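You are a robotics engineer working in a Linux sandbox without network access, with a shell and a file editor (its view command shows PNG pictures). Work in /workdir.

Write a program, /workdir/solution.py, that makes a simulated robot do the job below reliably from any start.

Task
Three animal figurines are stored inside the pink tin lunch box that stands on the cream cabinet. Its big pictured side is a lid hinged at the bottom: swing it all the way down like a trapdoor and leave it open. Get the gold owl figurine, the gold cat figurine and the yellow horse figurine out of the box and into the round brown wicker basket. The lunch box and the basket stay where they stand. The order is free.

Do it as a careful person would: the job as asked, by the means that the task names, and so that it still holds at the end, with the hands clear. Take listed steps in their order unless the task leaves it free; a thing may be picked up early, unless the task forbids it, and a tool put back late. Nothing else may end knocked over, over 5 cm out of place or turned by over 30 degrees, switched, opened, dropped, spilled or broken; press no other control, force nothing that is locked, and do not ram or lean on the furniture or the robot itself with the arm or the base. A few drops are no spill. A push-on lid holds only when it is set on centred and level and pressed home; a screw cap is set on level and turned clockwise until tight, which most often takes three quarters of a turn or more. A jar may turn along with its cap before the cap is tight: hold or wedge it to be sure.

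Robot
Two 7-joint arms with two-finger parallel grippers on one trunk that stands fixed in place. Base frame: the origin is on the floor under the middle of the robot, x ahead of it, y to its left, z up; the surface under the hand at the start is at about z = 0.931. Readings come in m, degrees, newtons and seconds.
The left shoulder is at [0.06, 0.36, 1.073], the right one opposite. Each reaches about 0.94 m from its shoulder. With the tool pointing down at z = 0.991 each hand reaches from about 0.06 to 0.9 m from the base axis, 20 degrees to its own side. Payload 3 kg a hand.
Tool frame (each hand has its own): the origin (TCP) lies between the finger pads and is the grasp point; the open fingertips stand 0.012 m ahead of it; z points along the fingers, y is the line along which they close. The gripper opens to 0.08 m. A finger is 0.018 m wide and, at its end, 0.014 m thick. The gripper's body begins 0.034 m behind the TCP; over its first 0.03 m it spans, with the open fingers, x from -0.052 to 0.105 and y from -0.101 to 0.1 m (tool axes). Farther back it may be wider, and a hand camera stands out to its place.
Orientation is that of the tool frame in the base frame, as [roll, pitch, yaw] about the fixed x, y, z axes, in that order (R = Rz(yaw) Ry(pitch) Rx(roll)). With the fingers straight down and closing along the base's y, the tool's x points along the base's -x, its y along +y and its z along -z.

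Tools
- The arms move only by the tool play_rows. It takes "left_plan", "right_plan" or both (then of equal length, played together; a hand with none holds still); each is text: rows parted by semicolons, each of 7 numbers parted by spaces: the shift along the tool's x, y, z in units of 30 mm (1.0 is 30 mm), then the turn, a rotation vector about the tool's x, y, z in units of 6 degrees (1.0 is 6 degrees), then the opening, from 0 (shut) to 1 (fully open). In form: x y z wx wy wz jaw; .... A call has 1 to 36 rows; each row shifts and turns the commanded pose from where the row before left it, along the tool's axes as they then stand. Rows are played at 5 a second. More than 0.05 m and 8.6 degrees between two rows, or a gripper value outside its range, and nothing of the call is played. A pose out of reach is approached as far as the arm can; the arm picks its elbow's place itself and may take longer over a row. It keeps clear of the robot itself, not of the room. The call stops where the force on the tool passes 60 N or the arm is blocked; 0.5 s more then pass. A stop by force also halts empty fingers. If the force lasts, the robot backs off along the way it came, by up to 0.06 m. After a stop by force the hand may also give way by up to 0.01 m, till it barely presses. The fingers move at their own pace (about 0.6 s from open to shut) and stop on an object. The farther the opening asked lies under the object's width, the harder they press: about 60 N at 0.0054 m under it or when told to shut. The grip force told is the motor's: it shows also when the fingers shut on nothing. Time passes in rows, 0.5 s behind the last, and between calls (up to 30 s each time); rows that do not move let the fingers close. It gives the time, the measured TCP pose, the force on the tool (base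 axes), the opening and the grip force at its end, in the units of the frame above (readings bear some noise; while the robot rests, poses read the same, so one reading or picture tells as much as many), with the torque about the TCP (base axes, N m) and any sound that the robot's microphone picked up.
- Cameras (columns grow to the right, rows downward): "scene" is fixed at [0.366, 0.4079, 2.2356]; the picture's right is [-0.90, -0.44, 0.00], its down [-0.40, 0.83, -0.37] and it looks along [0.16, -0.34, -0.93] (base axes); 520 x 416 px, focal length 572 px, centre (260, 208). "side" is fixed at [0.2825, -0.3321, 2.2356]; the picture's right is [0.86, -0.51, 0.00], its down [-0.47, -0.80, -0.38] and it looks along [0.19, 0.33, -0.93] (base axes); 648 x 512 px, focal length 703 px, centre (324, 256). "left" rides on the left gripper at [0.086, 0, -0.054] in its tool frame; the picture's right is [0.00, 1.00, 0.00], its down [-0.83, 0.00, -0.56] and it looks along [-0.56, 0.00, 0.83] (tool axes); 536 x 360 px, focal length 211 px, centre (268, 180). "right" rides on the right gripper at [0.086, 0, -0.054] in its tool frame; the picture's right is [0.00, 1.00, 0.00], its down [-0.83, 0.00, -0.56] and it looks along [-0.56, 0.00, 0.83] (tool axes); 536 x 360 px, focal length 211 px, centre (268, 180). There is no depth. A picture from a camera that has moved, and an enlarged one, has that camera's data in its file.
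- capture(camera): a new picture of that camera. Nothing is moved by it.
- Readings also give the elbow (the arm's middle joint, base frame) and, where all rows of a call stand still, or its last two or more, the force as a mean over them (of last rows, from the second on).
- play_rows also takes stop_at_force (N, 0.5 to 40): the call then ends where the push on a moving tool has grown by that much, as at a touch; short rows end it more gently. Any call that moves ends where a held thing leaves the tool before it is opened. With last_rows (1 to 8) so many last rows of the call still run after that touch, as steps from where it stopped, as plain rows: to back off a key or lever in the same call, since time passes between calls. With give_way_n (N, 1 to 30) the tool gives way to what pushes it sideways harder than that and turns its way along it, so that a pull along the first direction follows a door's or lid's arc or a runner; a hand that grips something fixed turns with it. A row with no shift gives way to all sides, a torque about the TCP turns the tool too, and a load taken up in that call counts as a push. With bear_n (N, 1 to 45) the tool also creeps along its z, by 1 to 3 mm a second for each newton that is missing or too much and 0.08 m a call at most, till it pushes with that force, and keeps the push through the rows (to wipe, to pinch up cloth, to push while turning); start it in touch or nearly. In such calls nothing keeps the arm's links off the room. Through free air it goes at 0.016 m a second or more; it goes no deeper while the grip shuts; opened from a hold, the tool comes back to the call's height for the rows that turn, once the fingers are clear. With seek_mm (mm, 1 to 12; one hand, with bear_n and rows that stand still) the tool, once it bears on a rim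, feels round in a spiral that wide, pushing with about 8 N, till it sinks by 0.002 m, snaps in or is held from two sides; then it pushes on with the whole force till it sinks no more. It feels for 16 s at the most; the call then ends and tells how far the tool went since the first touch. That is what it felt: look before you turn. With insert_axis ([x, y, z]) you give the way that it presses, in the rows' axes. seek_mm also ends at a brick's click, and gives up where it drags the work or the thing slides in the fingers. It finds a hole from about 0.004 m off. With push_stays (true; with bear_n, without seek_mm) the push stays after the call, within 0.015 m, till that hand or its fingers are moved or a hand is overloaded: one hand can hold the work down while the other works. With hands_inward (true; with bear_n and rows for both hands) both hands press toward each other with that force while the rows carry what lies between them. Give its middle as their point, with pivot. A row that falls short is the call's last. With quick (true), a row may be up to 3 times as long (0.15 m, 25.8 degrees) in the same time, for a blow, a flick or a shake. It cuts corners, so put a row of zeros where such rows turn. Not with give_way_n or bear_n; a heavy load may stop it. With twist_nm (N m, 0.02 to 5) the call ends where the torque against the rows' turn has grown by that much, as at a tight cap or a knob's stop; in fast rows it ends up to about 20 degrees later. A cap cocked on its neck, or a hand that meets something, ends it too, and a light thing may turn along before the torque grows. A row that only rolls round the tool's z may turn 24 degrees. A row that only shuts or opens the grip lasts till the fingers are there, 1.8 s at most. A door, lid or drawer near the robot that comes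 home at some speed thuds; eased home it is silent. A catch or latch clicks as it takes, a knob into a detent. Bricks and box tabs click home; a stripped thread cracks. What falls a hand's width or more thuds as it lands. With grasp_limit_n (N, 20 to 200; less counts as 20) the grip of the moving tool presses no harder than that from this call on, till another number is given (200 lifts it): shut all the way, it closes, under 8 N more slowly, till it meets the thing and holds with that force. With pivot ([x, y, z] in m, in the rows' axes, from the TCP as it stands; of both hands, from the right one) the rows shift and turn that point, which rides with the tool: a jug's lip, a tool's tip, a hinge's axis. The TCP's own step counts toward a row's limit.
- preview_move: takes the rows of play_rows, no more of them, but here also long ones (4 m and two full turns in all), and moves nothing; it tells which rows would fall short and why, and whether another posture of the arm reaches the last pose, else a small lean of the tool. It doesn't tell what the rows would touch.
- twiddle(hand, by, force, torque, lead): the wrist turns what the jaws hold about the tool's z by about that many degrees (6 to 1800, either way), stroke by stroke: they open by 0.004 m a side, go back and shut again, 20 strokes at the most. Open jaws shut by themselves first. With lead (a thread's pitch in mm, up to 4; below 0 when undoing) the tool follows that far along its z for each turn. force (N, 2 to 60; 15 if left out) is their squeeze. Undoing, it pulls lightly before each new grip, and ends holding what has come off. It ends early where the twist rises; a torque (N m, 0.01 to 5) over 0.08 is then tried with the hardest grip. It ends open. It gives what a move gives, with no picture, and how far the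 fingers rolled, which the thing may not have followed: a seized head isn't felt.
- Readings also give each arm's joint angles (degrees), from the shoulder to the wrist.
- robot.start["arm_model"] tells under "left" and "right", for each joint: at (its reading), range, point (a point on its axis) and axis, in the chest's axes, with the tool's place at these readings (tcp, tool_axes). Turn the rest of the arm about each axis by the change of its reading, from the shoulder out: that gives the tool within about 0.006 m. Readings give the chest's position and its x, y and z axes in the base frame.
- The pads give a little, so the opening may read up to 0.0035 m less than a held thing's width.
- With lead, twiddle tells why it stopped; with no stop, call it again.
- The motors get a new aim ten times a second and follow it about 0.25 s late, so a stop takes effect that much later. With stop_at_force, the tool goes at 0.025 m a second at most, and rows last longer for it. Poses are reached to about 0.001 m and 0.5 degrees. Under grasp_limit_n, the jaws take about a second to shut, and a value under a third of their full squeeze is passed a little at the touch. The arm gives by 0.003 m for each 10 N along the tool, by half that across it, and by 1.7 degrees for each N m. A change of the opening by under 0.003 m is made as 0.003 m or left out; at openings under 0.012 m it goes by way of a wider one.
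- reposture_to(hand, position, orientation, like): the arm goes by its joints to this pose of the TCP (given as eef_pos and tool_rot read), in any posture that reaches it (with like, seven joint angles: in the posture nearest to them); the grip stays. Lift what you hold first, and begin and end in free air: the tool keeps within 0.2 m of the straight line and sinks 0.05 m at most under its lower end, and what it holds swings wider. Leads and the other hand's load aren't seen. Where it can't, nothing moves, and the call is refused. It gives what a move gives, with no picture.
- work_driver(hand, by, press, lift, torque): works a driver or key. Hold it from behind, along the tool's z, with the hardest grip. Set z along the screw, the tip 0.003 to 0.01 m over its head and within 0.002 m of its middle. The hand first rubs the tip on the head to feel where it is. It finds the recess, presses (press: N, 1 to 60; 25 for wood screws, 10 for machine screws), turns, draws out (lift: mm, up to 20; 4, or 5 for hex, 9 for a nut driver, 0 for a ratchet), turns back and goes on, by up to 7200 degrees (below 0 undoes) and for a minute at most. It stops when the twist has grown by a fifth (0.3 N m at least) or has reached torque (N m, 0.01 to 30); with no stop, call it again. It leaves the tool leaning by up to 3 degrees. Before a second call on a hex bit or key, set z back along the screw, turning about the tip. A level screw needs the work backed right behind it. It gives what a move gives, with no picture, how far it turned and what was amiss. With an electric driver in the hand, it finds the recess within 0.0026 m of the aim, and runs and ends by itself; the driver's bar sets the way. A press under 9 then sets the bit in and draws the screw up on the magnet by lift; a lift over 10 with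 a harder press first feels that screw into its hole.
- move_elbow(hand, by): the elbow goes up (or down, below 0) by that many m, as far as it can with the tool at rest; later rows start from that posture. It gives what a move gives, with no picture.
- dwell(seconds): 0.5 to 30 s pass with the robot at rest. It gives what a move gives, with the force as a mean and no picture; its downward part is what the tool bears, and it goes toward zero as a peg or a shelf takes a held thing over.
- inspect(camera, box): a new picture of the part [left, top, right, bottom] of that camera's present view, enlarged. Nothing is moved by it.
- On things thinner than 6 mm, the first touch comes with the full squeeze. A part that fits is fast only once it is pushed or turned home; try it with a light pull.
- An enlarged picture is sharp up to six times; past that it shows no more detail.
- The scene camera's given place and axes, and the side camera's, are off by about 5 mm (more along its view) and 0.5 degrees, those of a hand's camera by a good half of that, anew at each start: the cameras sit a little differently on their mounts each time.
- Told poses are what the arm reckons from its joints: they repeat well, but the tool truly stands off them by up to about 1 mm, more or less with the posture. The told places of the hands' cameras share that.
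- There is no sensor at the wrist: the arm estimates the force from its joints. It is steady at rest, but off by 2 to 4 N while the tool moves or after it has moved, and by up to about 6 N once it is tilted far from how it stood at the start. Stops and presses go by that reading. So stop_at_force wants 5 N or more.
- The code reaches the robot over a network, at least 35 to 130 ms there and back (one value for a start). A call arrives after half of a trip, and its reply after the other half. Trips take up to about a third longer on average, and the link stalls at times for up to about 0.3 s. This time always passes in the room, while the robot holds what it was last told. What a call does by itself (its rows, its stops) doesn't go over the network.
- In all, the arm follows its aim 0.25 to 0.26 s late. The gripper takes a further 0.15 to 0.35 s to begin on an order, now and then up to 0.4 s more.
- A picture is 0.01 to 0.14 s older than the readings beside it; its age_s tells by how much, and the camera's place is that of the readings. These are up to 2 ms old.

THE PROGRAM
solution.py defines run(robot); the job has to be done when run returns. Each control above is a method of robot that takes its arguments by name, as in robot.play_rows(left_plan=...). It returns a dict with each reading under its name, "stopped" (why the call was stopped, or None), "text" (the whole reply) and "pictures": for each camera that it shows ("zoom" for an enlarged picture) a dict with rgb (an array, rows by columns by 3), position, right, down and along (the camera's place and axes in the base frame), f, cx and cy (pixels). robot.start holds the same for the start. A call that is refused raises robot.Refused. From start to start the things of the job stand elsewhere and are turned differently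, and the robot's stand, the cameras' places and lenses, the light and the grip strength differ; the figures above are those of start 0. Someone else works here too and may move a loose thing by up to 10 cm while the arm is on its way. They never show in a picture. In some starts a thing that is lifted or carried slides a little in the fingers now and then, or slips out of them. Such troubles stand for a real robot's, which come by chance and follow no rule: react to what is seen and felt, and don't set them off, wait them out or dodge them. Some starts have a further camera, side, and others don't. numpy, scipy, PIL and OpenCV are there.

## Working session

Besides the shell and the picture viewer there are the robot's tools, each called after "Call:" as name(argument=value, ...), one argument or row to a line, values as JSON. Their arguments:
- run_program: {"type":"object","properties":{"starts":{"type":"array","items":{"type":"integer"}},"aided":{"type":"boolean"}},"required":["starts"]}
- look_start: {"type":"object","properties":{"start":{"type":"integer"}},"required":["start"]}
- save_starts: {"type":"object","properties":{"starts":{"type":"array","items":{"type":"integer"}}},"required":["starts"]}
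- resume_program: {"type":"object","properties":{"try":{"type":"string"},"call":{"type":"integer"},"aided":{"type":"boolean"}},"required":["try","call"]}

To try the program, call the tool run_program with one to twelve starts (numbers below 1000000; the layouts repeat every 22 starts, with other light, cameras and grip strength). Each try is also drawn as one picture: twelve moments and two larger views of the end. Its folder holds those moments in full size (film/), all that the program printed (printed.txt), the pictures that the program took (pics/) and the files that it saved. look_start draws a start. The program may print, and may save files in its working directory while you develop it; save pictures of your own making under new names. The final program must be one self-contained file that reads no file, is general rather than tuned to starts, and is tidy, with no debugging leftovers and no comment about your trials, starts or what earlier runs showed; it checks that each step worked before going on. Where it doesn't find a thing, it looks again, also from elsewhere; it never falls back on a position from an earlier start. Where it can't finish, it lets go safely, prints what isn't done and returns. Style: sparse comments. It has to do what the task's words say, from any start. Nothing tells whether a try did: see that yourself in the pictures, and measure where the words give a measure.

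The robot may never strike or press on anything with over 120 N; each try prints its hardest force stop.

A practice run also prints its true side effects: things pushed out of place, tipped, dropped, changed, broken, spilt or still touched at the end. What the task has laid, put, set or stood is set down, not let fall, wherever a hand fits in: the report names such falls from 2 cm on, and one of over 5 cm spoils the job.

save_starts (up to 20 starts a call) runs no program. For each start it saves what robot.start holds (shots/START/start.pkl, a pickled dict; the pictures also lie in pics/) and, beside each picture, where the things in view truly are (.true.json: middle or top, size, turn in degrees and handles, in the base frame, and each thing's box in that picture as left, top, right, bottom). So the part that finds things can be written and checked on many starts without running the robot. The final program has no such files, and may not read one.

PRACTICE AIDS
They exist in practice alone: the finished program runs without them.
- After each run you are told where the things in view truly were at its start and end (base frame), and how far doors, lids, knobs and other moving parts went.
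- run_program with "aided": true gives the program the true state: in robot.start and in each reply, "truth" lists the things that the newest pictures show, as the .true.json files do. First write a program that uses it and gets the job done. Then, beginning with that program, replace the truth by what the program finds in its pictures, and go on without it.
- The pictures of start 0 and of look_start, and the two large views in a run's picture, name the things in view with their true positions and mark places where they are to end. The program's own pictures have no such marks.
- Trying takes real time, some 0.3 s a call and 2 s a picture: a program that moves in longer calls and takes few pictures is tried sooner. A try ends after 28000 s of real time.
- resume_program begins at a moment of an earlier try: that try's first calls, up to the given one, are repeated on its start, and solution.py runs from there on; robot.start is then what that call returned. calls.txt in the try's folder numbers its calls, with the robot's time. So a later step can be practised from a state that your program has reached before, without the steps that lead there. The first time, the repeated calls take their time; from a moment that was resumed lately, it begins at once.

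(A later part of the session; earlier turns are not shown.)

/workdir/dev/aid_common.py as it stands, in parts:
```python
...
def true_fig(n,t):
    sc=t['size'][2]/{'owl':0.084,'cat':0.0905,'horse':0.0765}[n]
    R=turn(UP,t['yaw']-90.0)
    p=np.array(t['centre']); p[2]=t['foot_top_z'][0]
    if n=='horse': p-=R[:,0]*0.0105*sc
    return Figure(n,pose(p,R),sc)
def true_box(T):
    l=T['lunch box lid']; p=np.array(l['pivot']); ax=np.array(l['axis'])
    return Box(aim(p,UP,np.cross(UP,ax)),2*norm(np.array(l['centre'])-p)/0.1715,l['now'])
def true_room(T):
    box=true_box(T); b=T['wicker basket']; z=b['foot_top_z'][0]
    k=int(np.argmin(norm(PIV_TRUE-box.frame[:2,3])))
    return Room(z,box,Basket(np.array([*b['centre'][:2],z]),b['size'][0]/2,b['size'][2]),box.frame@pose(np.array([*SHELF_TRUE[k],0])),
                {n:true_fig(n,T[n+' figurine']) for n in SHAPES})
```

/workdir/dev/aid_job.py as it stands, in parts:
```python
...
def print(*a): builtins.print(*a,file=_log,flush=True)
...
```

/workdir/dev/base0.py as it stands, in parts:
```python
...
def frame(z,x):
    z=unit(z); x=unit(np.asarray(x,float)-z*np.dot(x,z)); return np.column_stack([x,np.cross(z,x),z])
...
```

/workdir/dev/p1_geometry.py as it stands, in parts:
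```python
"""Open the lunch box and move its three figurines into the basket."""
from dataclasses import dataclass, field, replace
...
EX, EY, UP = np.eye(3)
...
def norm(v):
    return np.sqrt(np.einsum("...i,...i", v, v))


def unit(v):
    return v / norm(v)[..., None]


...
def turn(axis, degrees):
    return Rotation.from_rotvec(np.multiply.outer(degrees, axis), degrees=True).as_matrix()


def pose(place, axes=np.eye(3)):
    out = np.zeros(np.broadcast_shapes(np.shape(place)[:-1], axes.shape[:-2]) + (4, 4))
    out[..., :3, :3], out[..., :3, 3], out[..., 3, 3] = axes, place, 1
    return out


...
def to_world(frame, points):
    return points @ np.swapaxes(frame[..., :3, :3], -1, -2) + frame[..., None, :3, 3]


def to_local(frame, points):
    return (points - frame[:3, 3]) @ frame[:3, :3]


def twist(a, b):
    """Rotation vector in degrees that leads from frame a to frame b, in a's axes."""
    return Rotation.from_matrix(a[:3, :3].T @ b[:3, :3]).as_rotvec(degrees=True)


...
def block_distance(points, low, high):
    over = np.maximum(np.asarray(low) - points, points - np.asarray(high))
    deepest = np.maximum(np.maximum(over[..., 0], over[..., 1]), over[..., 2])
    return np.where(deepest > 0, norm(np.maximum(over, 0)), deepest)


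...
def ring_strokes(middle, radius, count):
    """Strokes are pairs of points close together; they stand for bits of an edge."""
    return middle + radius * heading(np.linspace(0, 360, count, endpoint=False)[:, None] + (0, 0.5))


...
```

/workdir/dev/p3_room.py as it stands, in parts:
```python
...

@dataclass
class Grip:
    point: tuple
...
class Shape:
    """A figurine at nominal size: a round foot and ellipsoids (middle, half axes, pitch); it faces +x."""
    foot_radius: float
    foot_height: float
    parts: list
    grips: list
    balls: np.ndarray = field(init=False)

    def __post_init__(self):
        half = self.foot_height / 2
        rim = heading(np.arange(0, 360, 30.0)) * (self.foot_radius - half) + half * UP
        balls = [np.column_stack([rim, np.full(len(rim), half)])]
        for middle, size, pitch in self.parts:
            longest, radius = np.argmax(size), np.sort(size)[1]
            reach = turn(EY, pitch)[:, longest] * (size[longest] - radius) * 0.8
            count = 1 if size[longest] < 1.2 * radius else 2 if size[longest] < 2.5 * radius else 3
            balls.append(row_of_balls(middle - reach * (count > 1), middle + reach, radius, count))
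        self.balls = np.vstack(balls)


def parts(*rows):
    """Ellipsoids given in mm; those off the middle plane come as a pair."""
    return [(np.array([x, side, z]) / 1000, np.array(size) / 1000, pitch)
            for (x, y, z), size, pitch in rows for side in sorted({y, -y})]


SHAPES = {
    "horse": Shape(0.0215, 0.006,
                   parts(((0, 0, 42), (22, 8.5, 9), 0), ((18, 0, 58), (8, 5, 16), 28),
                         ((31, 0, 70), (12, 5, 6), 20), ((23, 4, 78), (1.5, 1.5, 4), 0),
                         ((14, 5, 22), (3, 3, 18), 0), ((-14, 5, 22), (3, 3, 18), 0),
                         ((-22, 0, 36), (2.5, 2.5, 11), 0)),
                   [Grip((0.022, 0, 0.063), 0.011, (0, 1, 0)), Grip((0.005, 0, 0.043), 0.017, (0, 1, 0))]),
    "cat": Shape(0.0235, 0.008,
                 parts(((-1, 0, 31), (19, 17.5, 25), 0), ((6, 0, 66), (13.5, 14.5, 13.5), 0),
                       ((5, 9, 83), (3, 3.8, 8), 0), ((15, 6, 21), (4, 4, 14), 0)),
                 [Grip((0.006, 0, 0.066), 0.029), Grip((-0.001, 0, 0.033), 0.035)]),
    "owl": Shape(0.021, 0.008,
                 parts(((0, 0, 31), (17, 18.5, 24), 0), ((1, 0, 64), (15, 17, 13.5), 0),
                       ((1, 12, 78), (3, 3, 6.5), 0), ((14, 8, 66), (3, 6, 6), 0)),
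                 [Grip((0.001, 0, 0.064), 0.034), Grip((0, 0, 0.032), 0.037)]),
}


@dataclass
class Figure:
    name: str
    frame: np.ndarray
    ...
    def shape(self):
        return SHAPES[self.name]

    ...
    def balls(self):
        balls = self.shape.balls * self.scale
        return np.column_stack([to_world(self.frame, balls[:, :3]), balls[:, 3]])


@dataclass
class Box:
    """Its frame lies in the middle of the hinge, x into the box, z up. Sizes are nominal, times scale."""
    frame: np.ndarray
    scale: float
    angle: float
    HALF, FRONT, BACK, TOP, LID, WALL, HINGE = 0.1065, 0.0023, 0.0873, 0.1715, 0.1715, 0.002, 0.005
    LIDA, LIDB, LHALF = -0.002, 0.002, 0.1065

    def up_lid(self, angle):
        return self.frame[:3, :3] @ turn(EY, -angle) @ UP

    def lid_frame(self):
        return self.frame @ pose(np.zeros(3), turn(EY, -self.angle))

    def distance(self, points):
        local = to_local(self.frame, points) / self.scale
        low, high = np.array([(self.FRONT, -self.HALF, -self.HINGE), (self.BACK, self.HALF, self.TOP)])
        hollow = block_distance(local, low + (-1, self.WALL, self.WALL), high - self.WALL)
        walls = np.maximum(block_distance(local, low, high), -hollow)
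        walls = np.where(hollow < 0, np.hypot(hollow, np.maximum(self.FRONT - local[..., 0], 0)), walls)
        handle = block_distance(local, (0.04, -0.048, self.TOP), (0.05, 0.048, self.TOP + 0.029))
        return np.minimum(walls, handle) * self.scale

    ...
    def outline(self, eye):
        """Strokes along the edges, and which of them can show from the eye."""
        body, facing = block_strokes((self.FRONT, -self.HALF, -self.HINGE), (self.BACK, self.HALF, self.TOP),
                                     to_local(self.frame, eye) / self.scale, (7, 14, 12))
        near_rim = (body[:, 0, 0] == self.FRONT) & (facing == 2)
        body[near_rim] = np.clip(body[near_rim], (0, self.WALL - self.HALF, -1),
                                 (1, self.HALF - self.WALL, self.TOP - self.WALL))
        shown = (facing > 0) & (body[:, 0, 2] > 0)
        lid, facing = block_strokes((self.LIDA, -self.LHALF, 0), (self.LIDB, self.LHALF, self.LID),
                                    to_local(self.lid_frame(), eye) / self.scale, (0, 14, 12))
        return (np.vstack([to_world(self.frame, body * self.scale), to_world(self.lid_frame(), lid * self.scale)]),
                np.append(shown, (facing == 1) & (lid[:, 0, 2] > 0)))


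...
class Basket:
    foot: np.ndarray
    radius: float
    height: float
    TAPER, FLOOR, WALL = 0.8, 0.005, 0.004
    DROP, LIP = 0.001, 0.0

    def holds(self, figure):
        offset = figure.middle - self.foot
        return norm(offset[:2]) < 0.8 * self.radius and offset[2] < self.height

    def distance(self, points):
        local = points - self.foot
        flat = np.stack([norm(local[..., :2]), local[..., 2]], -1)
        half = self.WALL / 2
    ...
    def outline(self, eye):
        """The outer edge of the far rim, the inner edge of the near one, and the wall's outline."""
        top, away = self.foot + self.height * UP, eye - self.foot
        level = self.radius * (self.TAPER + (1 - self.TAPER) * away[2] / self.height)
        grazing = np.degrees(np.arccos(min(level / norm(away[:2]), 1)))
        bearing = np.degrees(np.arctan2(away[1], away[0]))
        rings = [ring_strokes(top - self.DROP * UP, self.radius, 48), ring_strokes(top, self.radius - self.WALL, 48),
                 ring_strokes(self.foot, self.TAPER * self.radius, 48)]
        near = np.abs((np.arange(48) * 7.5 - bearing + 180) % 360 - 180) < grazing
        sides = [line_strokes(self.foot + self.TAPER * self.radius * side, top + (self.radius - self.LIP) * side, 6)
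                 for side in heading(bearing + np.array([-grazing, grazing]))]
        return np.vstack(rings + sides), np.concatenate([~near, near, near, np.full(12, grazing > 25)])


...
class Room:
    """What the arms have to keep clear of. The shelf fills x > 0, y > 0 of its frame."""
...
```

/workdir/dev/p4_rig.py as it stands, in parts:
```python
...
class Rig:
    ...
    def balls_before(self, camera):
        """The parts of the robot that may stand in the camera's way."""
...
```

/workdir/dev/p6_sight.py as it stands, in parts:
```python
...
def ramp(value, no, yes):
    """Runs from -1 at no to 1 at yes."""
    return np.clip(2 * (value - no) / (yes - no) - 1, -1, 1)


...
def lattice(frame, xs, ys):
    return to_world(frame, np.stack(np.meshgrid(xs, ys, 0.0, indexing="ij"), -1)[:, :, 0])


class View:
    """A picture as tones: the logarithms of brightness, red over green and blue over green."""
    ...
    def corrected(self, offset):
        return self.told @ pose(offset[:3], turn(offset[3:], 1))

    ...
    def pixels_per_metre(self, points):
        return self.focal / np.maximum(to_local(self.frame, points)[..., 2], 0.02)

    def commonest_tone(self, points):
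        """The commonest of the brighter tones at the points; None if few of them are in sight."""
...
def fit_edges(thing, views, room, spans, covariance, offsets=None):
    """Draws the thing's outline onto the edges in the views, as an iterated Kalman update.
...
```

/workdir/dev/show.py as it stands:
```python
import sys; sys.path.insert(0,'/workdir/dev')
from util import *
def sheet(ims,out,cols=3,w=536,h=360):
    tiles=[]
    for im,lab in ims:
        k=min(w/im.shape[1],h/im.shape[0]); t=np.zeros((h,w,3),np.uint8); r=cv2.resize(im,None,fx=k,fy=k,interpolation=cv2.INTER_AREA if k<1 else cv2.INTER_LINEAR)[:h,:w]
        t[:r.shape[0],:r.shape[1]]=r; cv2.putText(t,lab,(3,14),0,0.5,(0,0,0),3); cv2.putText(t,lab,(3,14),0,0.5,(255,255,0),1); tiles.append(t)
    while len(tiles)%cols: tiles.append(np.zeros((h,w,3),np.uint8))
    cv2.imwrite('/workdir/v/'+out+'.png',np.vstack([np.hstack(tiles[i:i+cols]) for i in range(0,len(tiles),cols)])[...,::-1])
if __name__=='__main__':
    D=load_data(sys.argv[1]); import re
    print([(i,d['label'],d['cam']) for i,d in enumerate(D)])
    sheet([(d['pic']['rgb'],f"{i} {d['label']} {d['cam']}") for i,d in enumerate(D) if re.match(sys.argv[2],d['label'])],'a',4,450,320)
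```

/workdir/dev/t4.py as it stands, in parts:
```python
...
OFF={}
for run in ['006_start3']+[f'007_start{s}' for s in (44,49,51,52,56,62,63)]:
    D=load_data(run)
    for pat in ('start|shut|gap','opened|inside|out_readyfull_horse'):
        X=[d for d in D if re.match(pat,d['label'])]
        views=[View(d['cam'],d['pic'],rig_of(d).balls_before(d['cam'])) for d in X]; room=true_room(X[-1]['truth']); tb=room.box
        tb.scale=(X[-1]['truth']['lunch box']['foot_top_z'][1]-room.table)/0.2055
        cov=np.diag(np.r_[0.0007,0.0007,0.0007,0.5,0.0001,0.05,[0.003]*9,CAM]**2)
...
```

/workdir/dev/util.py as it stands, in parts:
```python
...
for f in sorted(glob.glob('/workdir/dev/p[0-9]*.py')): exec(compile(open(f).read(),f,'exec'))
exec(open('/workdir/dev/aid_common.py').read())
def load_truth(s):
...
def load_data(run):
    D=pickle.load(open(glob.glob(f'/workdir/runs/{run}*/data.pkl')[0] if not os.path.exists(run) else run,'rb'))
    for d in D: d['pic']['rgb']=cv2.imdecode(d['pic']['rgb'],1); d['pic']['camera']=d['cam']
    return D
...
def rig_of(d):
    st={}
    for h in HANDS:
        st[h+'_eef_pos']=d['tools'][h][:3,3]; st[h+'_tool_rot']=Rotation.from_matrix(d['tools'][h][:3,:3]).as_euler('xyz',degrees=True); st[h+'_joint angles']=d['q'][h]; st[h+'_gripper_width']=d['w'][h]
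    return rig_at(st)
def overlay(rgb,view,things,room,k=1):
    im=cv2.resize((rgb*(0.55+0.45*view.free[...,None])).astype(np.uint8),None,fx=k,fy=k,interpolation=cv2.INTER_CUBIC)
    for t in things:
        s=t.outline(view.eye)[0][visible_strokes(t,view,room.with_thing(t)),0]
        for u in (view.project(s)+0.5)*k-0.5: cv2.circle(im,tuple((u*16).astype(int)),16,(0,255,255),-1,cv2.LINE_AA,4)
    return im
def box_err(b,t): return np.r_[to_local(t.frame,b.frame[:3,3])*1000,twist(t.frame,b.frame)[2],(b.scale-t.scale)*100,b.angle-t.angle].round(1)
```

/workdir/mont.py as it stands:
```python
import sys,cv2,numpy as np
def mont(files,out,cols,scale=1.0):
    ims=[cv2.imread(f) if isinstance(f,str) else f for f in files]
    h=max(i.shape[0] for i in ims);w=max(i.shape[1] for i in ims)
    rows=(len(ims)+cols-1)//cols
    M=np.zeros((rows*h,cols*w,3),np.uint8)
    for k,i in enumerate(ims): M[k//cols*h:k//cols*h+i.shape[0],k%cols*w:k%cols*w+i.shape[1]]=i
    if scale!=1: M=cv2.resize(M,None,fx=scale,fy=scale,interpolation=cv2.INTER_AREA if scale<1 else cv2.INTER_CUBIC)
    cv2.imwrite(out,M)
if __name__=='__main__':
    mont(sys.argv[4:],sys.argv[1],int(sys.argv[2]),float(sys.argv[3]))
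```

View /workdir/v/a.png

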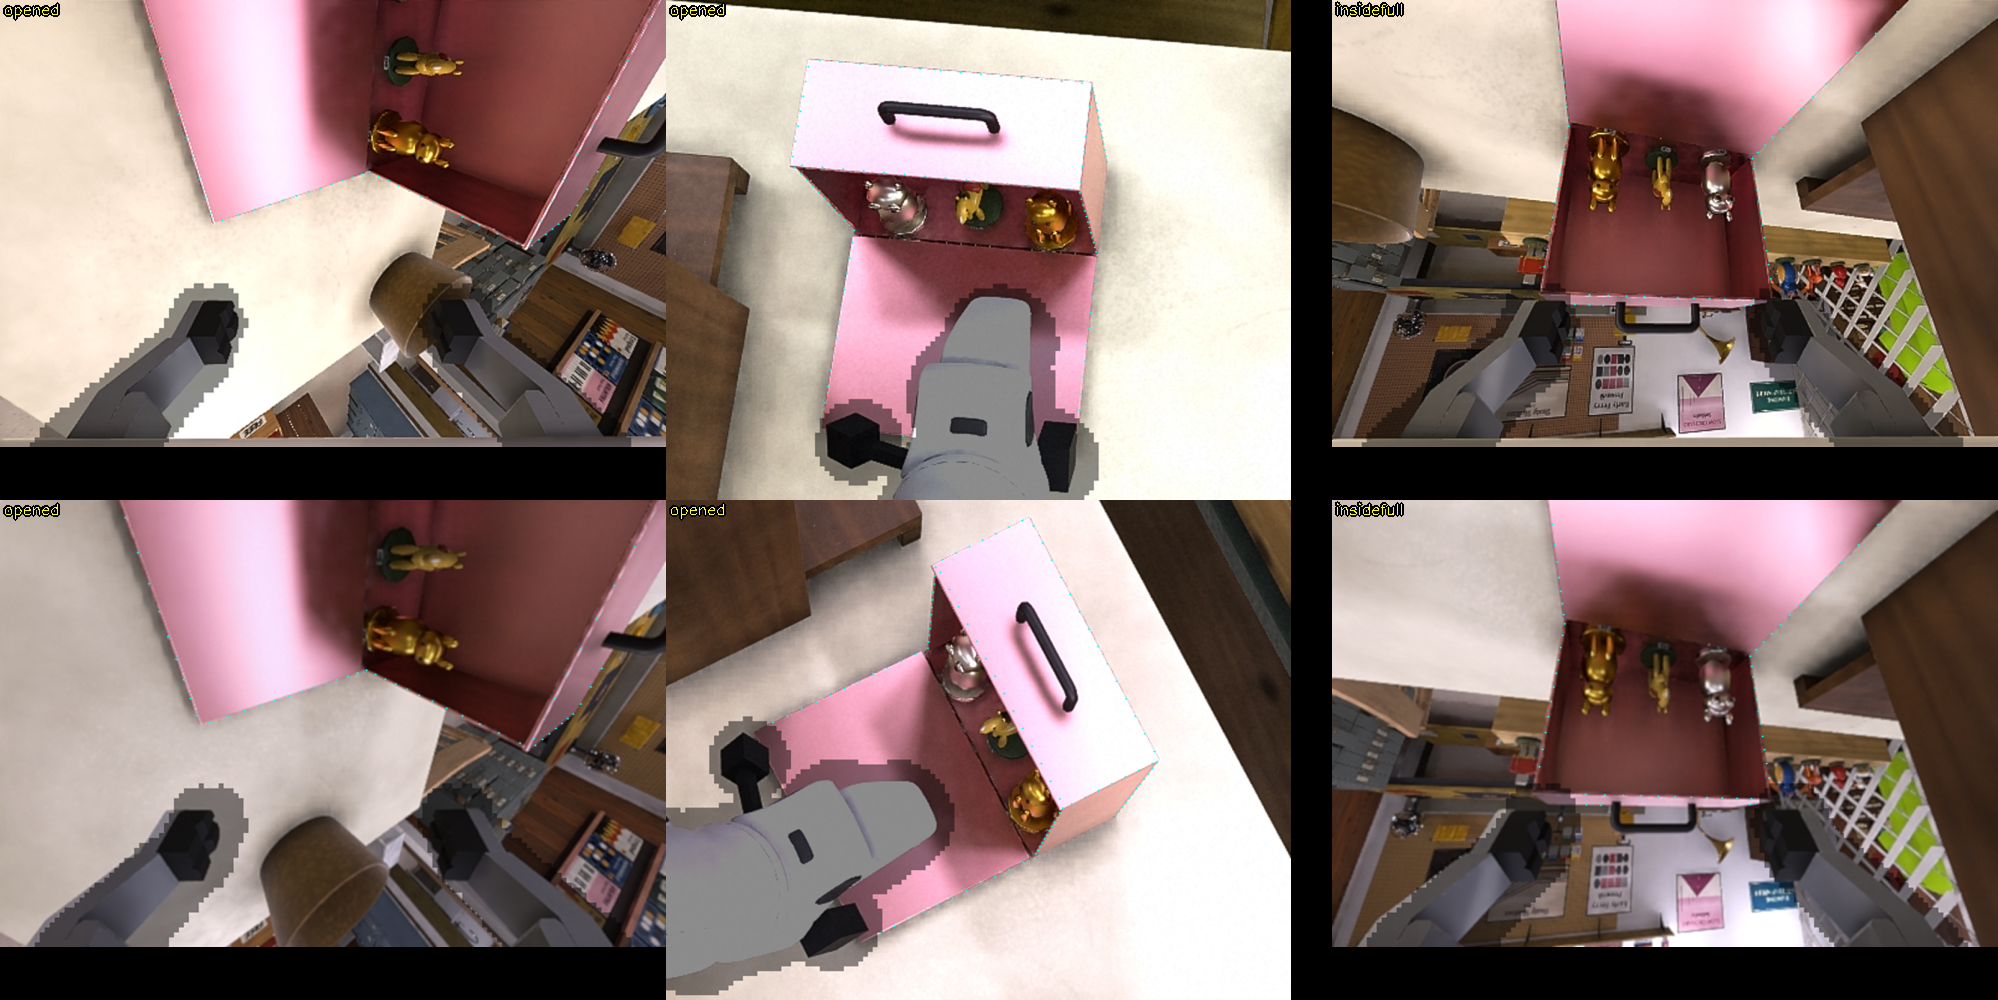

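```bash
cd /workdir && export OMP_NUM_THREADS=1 && cat > /tmp/a.py <<'E'
import sys,time,re; sys.path.insert(0,'/workdir/dev')
from show import *
Box.TOP=Box.LID=0.1705; Box.WALL=0.001; Box.LIDA=-0.0013; Box.LIDB=0.0013
old=Box.changed
def changed(s,by):
    b=old(s,by); b.frame=b.frame@pose(np.zeros(3),turn(EY,by[6])); b.FRONT=s.FRONT+by[7]; return b
Box.changed=changed
CAM=[0.004,0.004,0.008,0.35,0.35,0.35]*2+[0.002,0.002,0.004,0.2,0.2,0.2]*2
for run in ['006_start3']+[f'007_start{s}' for s in (44,49,51,52,56,62,63)]:
    D=load_data(run)
    for pat in ('start|shut|gap','opened|inside|out_readyfull_horse'):
        X=[d for d in D if re.match(pat,d['label'])]
        views=[View(d['cam'],d['pic'],rig_of(d).balls_before(d['cam'])) for d in X]; room=true_room(X[-1]['truth']); tb=room.box
        tb.scale=(X[-1]['truth']['lunch box']['foot_top_z'][1]-room.table)/0.2055
        cov=np.diag(np.r_[0.01,0.01,0.01,2,0.02,2,2,0.003,CAM]**2)
        b,share,c,off=fit_edges(tb,views,room,(0.006,0.005,0.003,0.002,0.002),cov,np.zeros((4,6)))
        print(run,pat[:4],'%.2f'%share,box_err(b,tb),'pitch %.2f front %.1f'%(twist(tb.frame,b.frame)[1],b.FRONT*1000),np.sqrt(np.diag(c))[:3]*1000,X[-1]['truth']['lunch box']['tilt'])
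E
python /tmp/a.py
```

```text
006_start3 star 0.84 [-0.4  0.4 -0.6 -0.2  0.1 -0.2] pitch -0.06 front 3.0 [0.6224 0.4708 1.5334] 0
006_start3 open 0.85 [ 1.7  0.3 -1.4  0.1  0.2 -0.5] pitch -0.40 front 4.2 [1.0242 0.4119 1.0857] 0
007_start44 star 0.92 [ 0.4  0.2 -0.7  0.   0.  -0.4] pitch -0.38 front 3.7 [0.6206 0.4575 1.51  ] 0
007_start44 open 0.87 [ 2.6 -0.4 -1.8  0.2  0.1  0.2] pitch -0.25 front 3.3 [0.8475 0.352  1.0146] 0
007_start49 star 0.91 [-0.2  0.5  2.3 -0.1 -0.3 -0.5] pitch -0.41 front 3.9 [0.5125 0.3273 1.7337] 0
007_start49 open 0.85 [-0.4  0.7  1.  -0.   0.  -0.1] pitch -0.25 front 5.4 [0.6982 0.4917 0.9359] 0
007_start51 star 0.81 [-0.   0.9 -0.1 -0.2 -0.1 -0. ] pitch 0.03 front 2.5 [0.6281 0.3251 1.5761] 0
007_start51 open 0.86 [ 0.5  0.7  0.4  0.3 -0.5 -0.5] pitch -0.38 front 4.6 [0.941  0.3415 1.1491] 0
007_start52 star 0.92 [ 0.1 -0.  -1.1  0.   0.1 -0.3] pitch -0.24 front 3.7 [0.6402 0.4241 2.2135] 0
007_start52 open 0.96 [ 1.1  0.8 -0.7  0.1 -0.1 -0.4] pitch -0.37 front 4.2 [0.842  0.4004 1.0071] 0
007_start56 star 0.79 [ 0.6 -0.1 -3.2 -0.1  0.1  0.1] pitch 0.09 front 2.3 [0.567  0.3608 1.8167] 0
007_start56 open 0.75 [ 2.  -0.4 -1.4  0.1 -0.2 -0.2] pitch -0.24 front 3.7 [0.9626 0.3596 1.1241] 0
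007_start62 star 0.93 [-0.7  0.3 -0.5  0.1  0.1 -0.4] pitch -0.27 front 3.2 [0.6065 0.5118 1.5052] 0
007_start62 open 0.91 [-0.9  0.8  0.7 -0.  -0.5  0.1] pitch -0.11 front 6.8 [1.0323 0.4445 1.1915] 0
007_start63 star 0.83 [ 0.9  0.3 -1.   0.1  0.3 -0.3] pitch -0.51 front 3.5 [0.3931 0.4508 1.3856] 0
007_start63 open 0.89 [ 3.3  1.3 -4.  -0.   1.2 -0.5] pitch -0.55 front 3.2 [0.6733 0.5033 1.0051] 0
```

```bash
cd /workdir && export OMP_NUM_THREADS=1 && python - <<'E'
p='/workdir/dev/p3_room.py'; s=open(p).read()
s=s.replace('''0.1065, 0.0023, 0.0873, 0.1715, 0.1715, 0.002, 0.005
    LIDA, LIDB, LHALF = -0.002, 0.002, 0.1065
''','''0.1065, 0.0032, 0.0873, 0.1706, 0.1706, 0.0013, 0.005
''').replace("(self.LIDA, -self.LHALF, 0), (self.LIDB, self.LHALF, self.LID)","(-self.WALL, -self.HALF, 0), (self.WALL, self.HALF, self.LID)")
s=s.replace("hollow = block_distance(local, low + (-1, self.WALL, self.WALL), high - self.WALL)","hollow = block_distance(local, low + (-1, 0.003, 0.003), high - 0.003)")
s=s.replace('''0.8, 0.005, 0.004
    DROP, LIP = 0.001, 0.0
''','''0.81, 0.005, 0.004
''').replace("top - self.DROP * UP, self.radius, 48","top, self.radius, 48").replace("(self.radius - self.LIP)","self.radius")
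s=s.replace('''        return np.column_stack([to_world(self.frame, balls[:, :3]), balls[:, 3]])
''','''        return np.column_stack([to_world(self.frame, balls[:, :3]), balls[:, 3]])

    def changed(self, by):
        axes = turn(by[3:6], 1) @ self.frame[:3, :3]
        place = self.middle + by[:3] - 0.036 * self.scale * axes[:, 2]
        return Figure(self.name, pose(place, axes), self.scale + by[6])

    def outline(self, eye):
        strokes, shown = self.shape.outline(to_local(self.frame, eye) / self.scale)
        return to_world(self.frame, strokes * self.scale), shown
''')
s=s.replace('''        self.balls = np.vstack(balls)
''','''        self.balls = np.vstack(balls)
        self.middles = np.array([middle for middle, _, _ in self.parts])
        self.stretches = np.array([turn(EY, pitch) * size for _, size, pitch in self.parts])
        self.shrinks = np.linalg.inv(self.stretches)
        counts = [int(4 + 550 * size.sum()) for _, size, _ in self.parts]
        self.owners = np.repeat(np.arange(len(counts)), counts)
        self.circles = np.vstack([ring_strokes(0, 1, count) for count in counts])

    def outline(self, eye):
        """Strokes round each part and round the foot, and which of them lie on the silhouette."""
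        eyes = np.einsum("pij,pj->pi", self.shrinks, eye - self.middles)
        near = 1 / norm(eyes)[:, None] ** 2
        side = unit(np.cross(eyes, (0.1, 0.2, 1))) * np.sqrt(np.maximum(1 - near, 0.01))
        centres, firsts, seconds = np.einsum("pij,kpj->kpi", self.stretches,
                                             [eyes * near, side, np.cross(unit(eyes), side)])[:, self.owners, None]
        body = (self.middles[self.owners, None] + centres
                + self.circles[..., :1] * firsts + self.circles[..., 1:2] * seconds)
        rings = [ring_strokes(self.foot_height * UP, self.foot_radius, 32),
                 ring_strokes(0, self.foot_radius, 32)[:, ::-1]]
        strokes = np.vstack([body, *rings])
        rays = unit((strokes[:, 0] - eye) @ np.swapaxes(self.shrinks, 1, 2))
        covered = (norm(eyes)[:, None] ** 2 - np.einsum("pni,pi->pn", rays, eyes) ** 2 < 0.98).any(0)
        wall = rings[1][:, 1] @ eye > self.foot_radius ** 2
        rims = np.concatenate([wall != (eye[2] > self.foot_height), wall != (eye[2] < 0)])
        flipped = len(body) + np.flatnonzero(np.tile(wall, 2))
        strokes[flipped] = strokes[flipped, ::-1]
        return strokes, np.append(np.ones(len(body), bool), rims) & ~covered
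''').replace('''    balls: np.ndarray = field(init=False)
''','')
open(p,'w').write(s)
p='/workdir/dev/aid_common.py'; s=open(p).read()
s=s.replace("2*norm(np.array(l['centre'])-p)/0.1715","(T['lunch box']['foot_top_z'][1]-T['lunch box']['foot_top_z'][0])/0.2055")
open(p,'w').write(s)
E
cat >> dev/util.py <<'E'
import re
CAM=[0.004,0.004,0.008,0.35,0.35,0.35]*2+[0.002,0.002,0.004,0.2,0.2,0.2]*2
RUNS=['006_start3']+[f'007_start{s}' for s in (44,49,51,52,56,62,63)]
def calibrated(run):
    "data with d['view'] white-balanced and calibrated against the true box"
    D=load_data(run); white={}
    for d in D:
        v=d['view']=View(d['cam'],d['pic'],rig_of(d).balls_before(d['cam']))
        if d['cam'] not in white: white[d['cam']]=v.commonest_tone(lattice(pose(0.93*UP),np.arange(0.4,0.85,0.015),np.arange(-0.4,0.3,0.015)))
        v.tones-=white[d['cam']]
    f=f'/tmp/cal_{run}.npy'
    if not os.path.exists(f):
        off=np.zeros((4,6)); cov=np.diag(np.r_[0.0007,0.0007,0.0007,0.5,0.003,0.3,CAM]**2)
        for pat in ('start|shut|gap','opened|inside|out_readyfull_horse','in_readyfull_horse','out_readyfull_cat','in_readyfull_cat','out_readyfull_owl'):
            X=[d for d in D if re.match(pat,d['label'])]
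            if not X: continue
            room=true_room(X[-1]['truth']); c=np.diag(np.r_[0.0007,0.0007,0.0007,0.5,0.003,0.3,CAM]**2); c[6:,6:]=cov[6:,6:]
            b,share,cov,off=fit_edges(room.box,[d['view'] for d in X],room,(0.006,0.005,0.003,0.002,0.002),c,off)
        np.save(f,off)
    off=np.load(f)
    for d in D: d['view'].frame=d['view'].corrected(off[d['view'].index])
    return D
E
cat > /tmp/a.py <<'E'
import sys,time,re; sys.path.insert(0,'/workdir/dev')
from show import *
D=calibrated('006_start3'); L=[]
for n in SHAPES:
    X=[d for d in D if re.match(f'side_{n}|in_ready_{n}',d['label'])]
    room=true_room(X[-1]['truth']); f=room.figures[n]
    g,share,_,_=fit_edges(f,[d['view'] for d in X],room,(0.004,0.003,0.002),np.diag([0.005,0.005,0.002,2,2,10,0.03])**2); print(n,share,(g.frame[:3,3]-f.frame[:3,3])*1000,twist(f.frame,g.frame),f.scale,g.scale)
    L+=[(overlay(d['pic']['rgb'],d['view'],[g],room),d['label']) for d in X]
sheet(L,'a',3,600,400)
E
python /tmp/a.py
```

```text
horse 0.5714285714285714 [-3.2065  0.0694  1.2879] [-0.149  -1.5436 -0.4153] 0.9542483660130718 0.9237814401142818
cat 0.6879432624113475 [-1.7044  0.6176 -0.5594] [-0.9057 -1.478  -0.2614] 0.9502762430939226 0.9477219556014215
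owl 0.6754385964912281 [-0.9064  0.789   0.1838] [-1.0924 -0.8402  0.3517] 0.9523809523809523 0.9380088744456039
```

View /workdir/v/a.png

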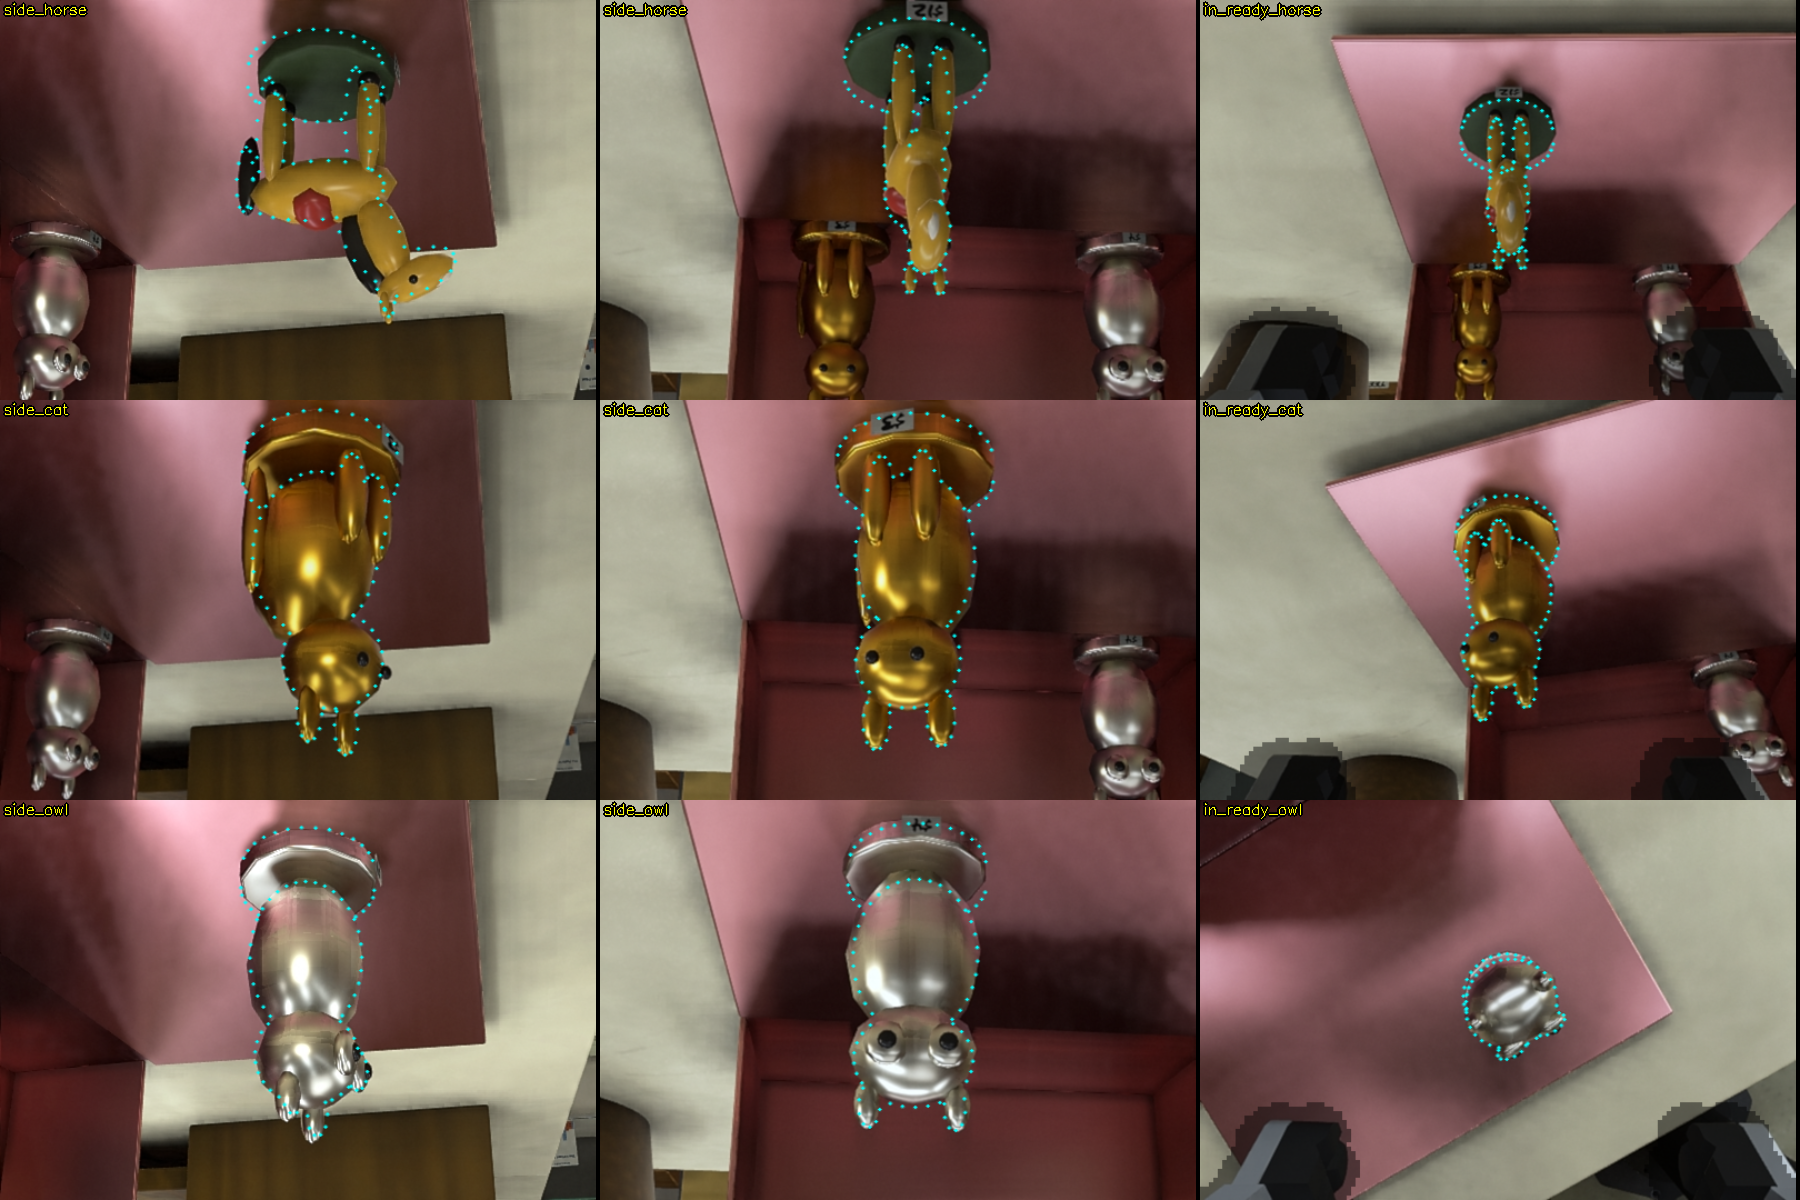

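```bash
cd /workdir && export OMP_NUM_THREADS=1 && cat > dev/t5.py <<'E'
import sys,time,re; sys.path.insert(0,'/workdir/dev')
from show import *
INIT={'horse':[(20,6),[((0,0,42),(24,8.5,9),0),((17,0,58),(9,5,16),28),((32,0,70),(12,5,6),20),((23,4,78),(1.7,1.7,4),0),((15.5,5,23),(3,3,18),0),((-15.5,5,23),(3,3,18),0),((-23,0,37),(3,2.5,11),0),((-1,0,48),(6,8.5,4),0)]],
'cat':[(23.5,8),[((-1,0,31),(19,17.5,25),0),((6,0,66),(13.5,14.5,13.5),0),((5,9,83),(3,3.5,8),0),((15,6,21),(4,4,14),0),((-17,-13,30),(3,3,20),0)]],
'owl':[(21,8),[((0,0,31),(17,18.5,24),0),((1,0,64),(15,17,13.5),0),((1,12,78),(3,3,6.5),0),((14,8,66),(3,6,6),0)]]}
def vec(n): return np.r_[INIT[n][0],np.concatenate([np.r_[m,s,p] for m,s,p in INIT[n][1]])]
def shape(n,v):
    P=[]
    for k,r in enumerate(v[2:].reshape(-1,7)):
        q=parts((tuple(r[:3]),r[3:6],r[6]))
        if INIT[n][1][k][0][1]==0: q=parts(((r[0],0,r[2]),r[3:6],r[6]))
        P+=q[:1] if INIT[n][1][k][0][1]<0 else q
    return Shape(v[0]/1000,v[1]/1000,P,SHAPES[n].grips)
class Multi:
    def __init__(s,n,v,inst): s.n,s.v,s.inst,s.sh=n,v,inst,shape(n,v)
    def changed(s,by):
        key=(s.v+by).tobytes()
        if key not in CACHE: CACHE[key]=Multi(s.n,s.v+by,s.inst)
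        return CACHE[key]
    def outline(s,eye):
        f=s.inst[eye.tobytes()]; st,sh=s.sh.outline(to_local(f.frame,eye)/f.scale); return to_world(f.frame,st*f.scale),sh
n=sys.argv[1]; G=[]
for run in RUNS:
    D=calibrated(run); sc=np.mean([true_fig(k,D[15]['truth'][k+' figurine']).scale for k in('cat','owl')])
    X=[d for d in D if re.match(f'side_{n}|in_ready_{n}',d['label'])]
    if X: G.append([replace(true_room(X[-1]['truth']).figures[n],scale=sc),X*(3 if len(X)>1 else 1)])
    X=[d for d in D if re.match(f'inside$|out_ready_horse',d['label'])]
    G.append([replace(true_room(X[-1]['truth']).figures[n],scale=sc),X])
v=vec(n); room=Room(0)
for it in range(4):
    SHAPES[n]=shape(n,v); inst={}; views=[]; E=[]
    for f,X in G:
        g,share,_,_=fit_edges(f,[d['view'] for d in X],room,(0.004,0.003,0.002),np.diag([0.004,0.004,0.0005,0.5,0.5,8,0.002])**2)
        E.append(np.r_[to_local(f.frame,g.frame[:3,3])*1000,twist(f.frame,g.frame)[2],share])
        for d in X: inst[d['view'].eye.tobytes()]=g; views.append(d['view'])
    print(np.mean(E,0).round(2),np.std(E,0).round(2)); CACHE={}
    sig=np.r_[1,1,np.tile([1,1,1,1,1,1,3],len(v)//7)]*0.5
    v=fit_edges(Multi(n,v,inst),views,room,(0.002,),np.diag(sig**2))[0].v
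print(n,v[:2].round(1)); print(v[2:].reshape(-1,7).round(1))
E
(python dev/t5.py horse > /tmp/o1 & python dev/t5.py cat > /tmp/o2; wait; cat /tmp/o1 /tmp/o2; python dev/t5.py owl)
```

```text
[ 2.26 -0.17  0.06 -0.07  0.63] [1.08 0.27 0.1  0.95 0.19]
[ 2.53 -0.16  0.03 -0.12  0.73] [1.48 0.3  0.11 0.76 0.21]
[ 2.51 -0.15  0.03 -0.16  0.75] [1.56 0.28 0.14 0.6  0.21]
[ 2.55 -0.17  0.03 -0.09  0.77] [1.53 0.29 0.14 0.53 0.21]
horse [20.7  6.1]
[[  0.7   0.   41.4  23.3   8.7   8.9  -1.2]
 [ 16.7   0.   58.    9.    4.8  16.   27.6]
 [ 31.1   0.   69.9  13.    4.5   6.   20.9]
 [ 21.2   3.6  78.2   1.8   1.3   4.1  -0.4]
 [ 16.4   5.4  23.3   2.6   3.2  16.8  -0.5]
 [-15.    5.4  22.5   2.7   2.7  18.2   1.7]
 [-21.8   0.   36.5   2.6   2.   10.7   0.4]
 [ -0.4   0.   47.7   6.    8.7   4.3  -0. ]]
[-0.62  0.22  0.01 -0.31  0.64] [0.81 0.53 0.18 1.2  0.05]
[-0.61  0.19  0.09  0.02  0.7 ] [0.82 0.53 0.22 1.33 0.05]
[-0.49  0.16  0.13  0.31  0.74] [0.85 0.53 0.28 1.18 0.04]
[-0.32  0.14  0.13  0.32  0.74] [0.78 0.51 0.31 1.23 0.04]
cat [23.2  7.2]
[[ -1.9   0.   31.7  18.7  17.3  26.   -1.2]
 [  5.6   0.   67.7  13.5  14.5  12.9   0. ]
 [  5.    9.1  82.9   2.9   3.3   7.7   0.6]
 [ 15.7   7.   21.2   4.6   3.6  14.4  -0. ]
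 [-17.5 -12.8  29.8   2.7   2.5  20.3  -0.6]]
[-0.14 -0.48 -0.12  1.15  0.69] [0.52 0.57 0.13 1.22 0.21]
[-0.06 -0.49 -0.06  0.72  0.74] [0.42 0.66 0.13 1.09 0.22]
[-0.01 -0.43 -0.02  0.48  0.75] [0.43 0.68 0.12 1.02 0.23]
[-0.   -0.46 -0.    0.56  0.77] [0.43 0.67 0.12 0.93 0.23]
owl [20.2  7.4]
[[-0.3  0.  31.9 17.  18.7 25.4 -2.3]
 [ 1.3  0.  63.5 14.8 16.7 13.9  0.1]
 [ 0.6 12.5 78.   2.2  2.5  6.5 -0.2]
 [14.   8.1 65.2  2.6  5.7  6.4 -0.7]]
```

```bash
cd /workdir && export OMP_NUM_THREADS=1 && python - <<'E'
import re
p='/workdir/dev/p3_room.py'; s=open(p).read()
a=s.index('def parts('); b=s.index('@dataclass\nclass Figure')
s=s[:a]+'''def parts(*rows):
    """Ellipsoids given in mm; one on the left side stands for a pair."""
    return [(np.array([x, side, z]) / 1000, np.array(size) / 1000, pitch)
            for (x, y, z), size, pitch in rows for side in sorted({y, -abs(y)})]


SHAPES = {
    "horse": Shape(0.0207, 0.006,
                   parts(((0.5, 0, 41.5), (23.5, 8.7, 9), 0), ((16.5, 0, 58), (9, 5, 16), 28),
                         ((31, 0, 70), (13, 4.5, 6), 21), ((21, 3.5, 78), (1.8, 1.4, 4), 0),
                         ((16.3, 5.4, 23), (2.7, 3, 17), 0), ((-15, 5.4, 23), (2.7, 3, 17), 0),
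                         ((-22, 0, 36.5), (2.6, 2, 11), 0), ((0, 0, 47.5), (6, 8.7, 4.3), 0)),
                   [Grip((0.021, 0, 0.063), 0.011, EY), Grip((0.005, 0, 0.043), 0.017, EY),
                    Grip((0, 0, 0.042), 0.048, EX, 2)]),
    "cat": Shape(0.0232, 0.0075,
                 parts(((-2, 0, 31.7), (18.7, 17.3, 26), 0), ((5.6, 0, 67.5), (13.5, 14.5, 13), 0),
                       ((5, 9, 83), (3, 3.3, 7.7), 0), ((15.7, 7, 21), (4.4, 3.7, 14.4), 0),
                       ((-17.5, -13, 30), (2.7, 2.5, 20), 0)),
                 [Grip((0.0056, 0, 0.0665), 0.029), Grip((-0.002, 0, 0.033), 0.035)]),
    "owl": Shape(0.0203, 0.0075,
                 parts(((0, 0, 32), (17, 18.7, 25.4), 0), ((1.3, 0, 63.5), (14.8, 16.7, 14), 0),
                       ((0.6, 12.5, 78), (2.3, 2.5, 6.5), 0), ((14, 8, 65), (2.7, 5.7, 6.3), 0)),
                 [Grip((0.0013, 0, 0.0635), 0.0335), Grip((0, 0, 0.032), 0.037)]),
}


'''+s[b:]
open(p,'w').write(s)
p='/workdir/dev/aid_common.py'; s=open(p).read()
s=s.replace("0.0105*sc","0.008*sc"); open(p,'w').write(s)
E
cat > /tmp/a.py <<'E'
import sys,time,re; sys.path.insert(0,'/workdir/dev')
from show import *
L=[]
def maps(d):
    v=d['view']; l,r,b=cv2.split(v.tones)
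    a=np.dstack([ramp(b,-0.25,-0.5),ramp(b+0.3*r+0.0*l,0.06,-0.02)*0-1,ramp(r+0.3*l,0.0,-0.15)]); a[...,1]=ramp(b+0.35*r,0.1,0.0)
    ppm=float(v.pixels_per_metre(true_room(d['truth']).figures['owl'].middle))
    s=max(0.001*ppm,0.7); g=cv2.GaussianBlur(l,(0,0),s); gx,gy=np.gradient(g); m=np.hypot(gx,gy)*s; k=1/(m+0.05)*s; gx*=k; gy*=k
    B=lambda x:cv2.GaussianBlur(x,(0,0),0.006*ppm); xx,yy,xy=B(gx*gx),B(gy*gy),B(gx*gy); e=(xx+yy)/2-np.hypot((xx-yy)/2,xy)
    return [(d['pic']['rgb'],d['label']),((a*127+128).astype(np.uint8),''),(np.dstack([np.clip(np.sqrt(e.clip(0))*600,0,255).astype(np.uint8)]*3),'')]
for run,idx in (('007_start63',(12,37,41,47,48)),('007_start49',(11,14,41)),('007_start56',(14,41)),('007_start52',(11,12))):
    D=calibrated(run)
    for i in idx: L+=maps(D[i])
sheet(L,'a',6,330,240)
E
python /tmp/a.py
```

```text
(no output)
```

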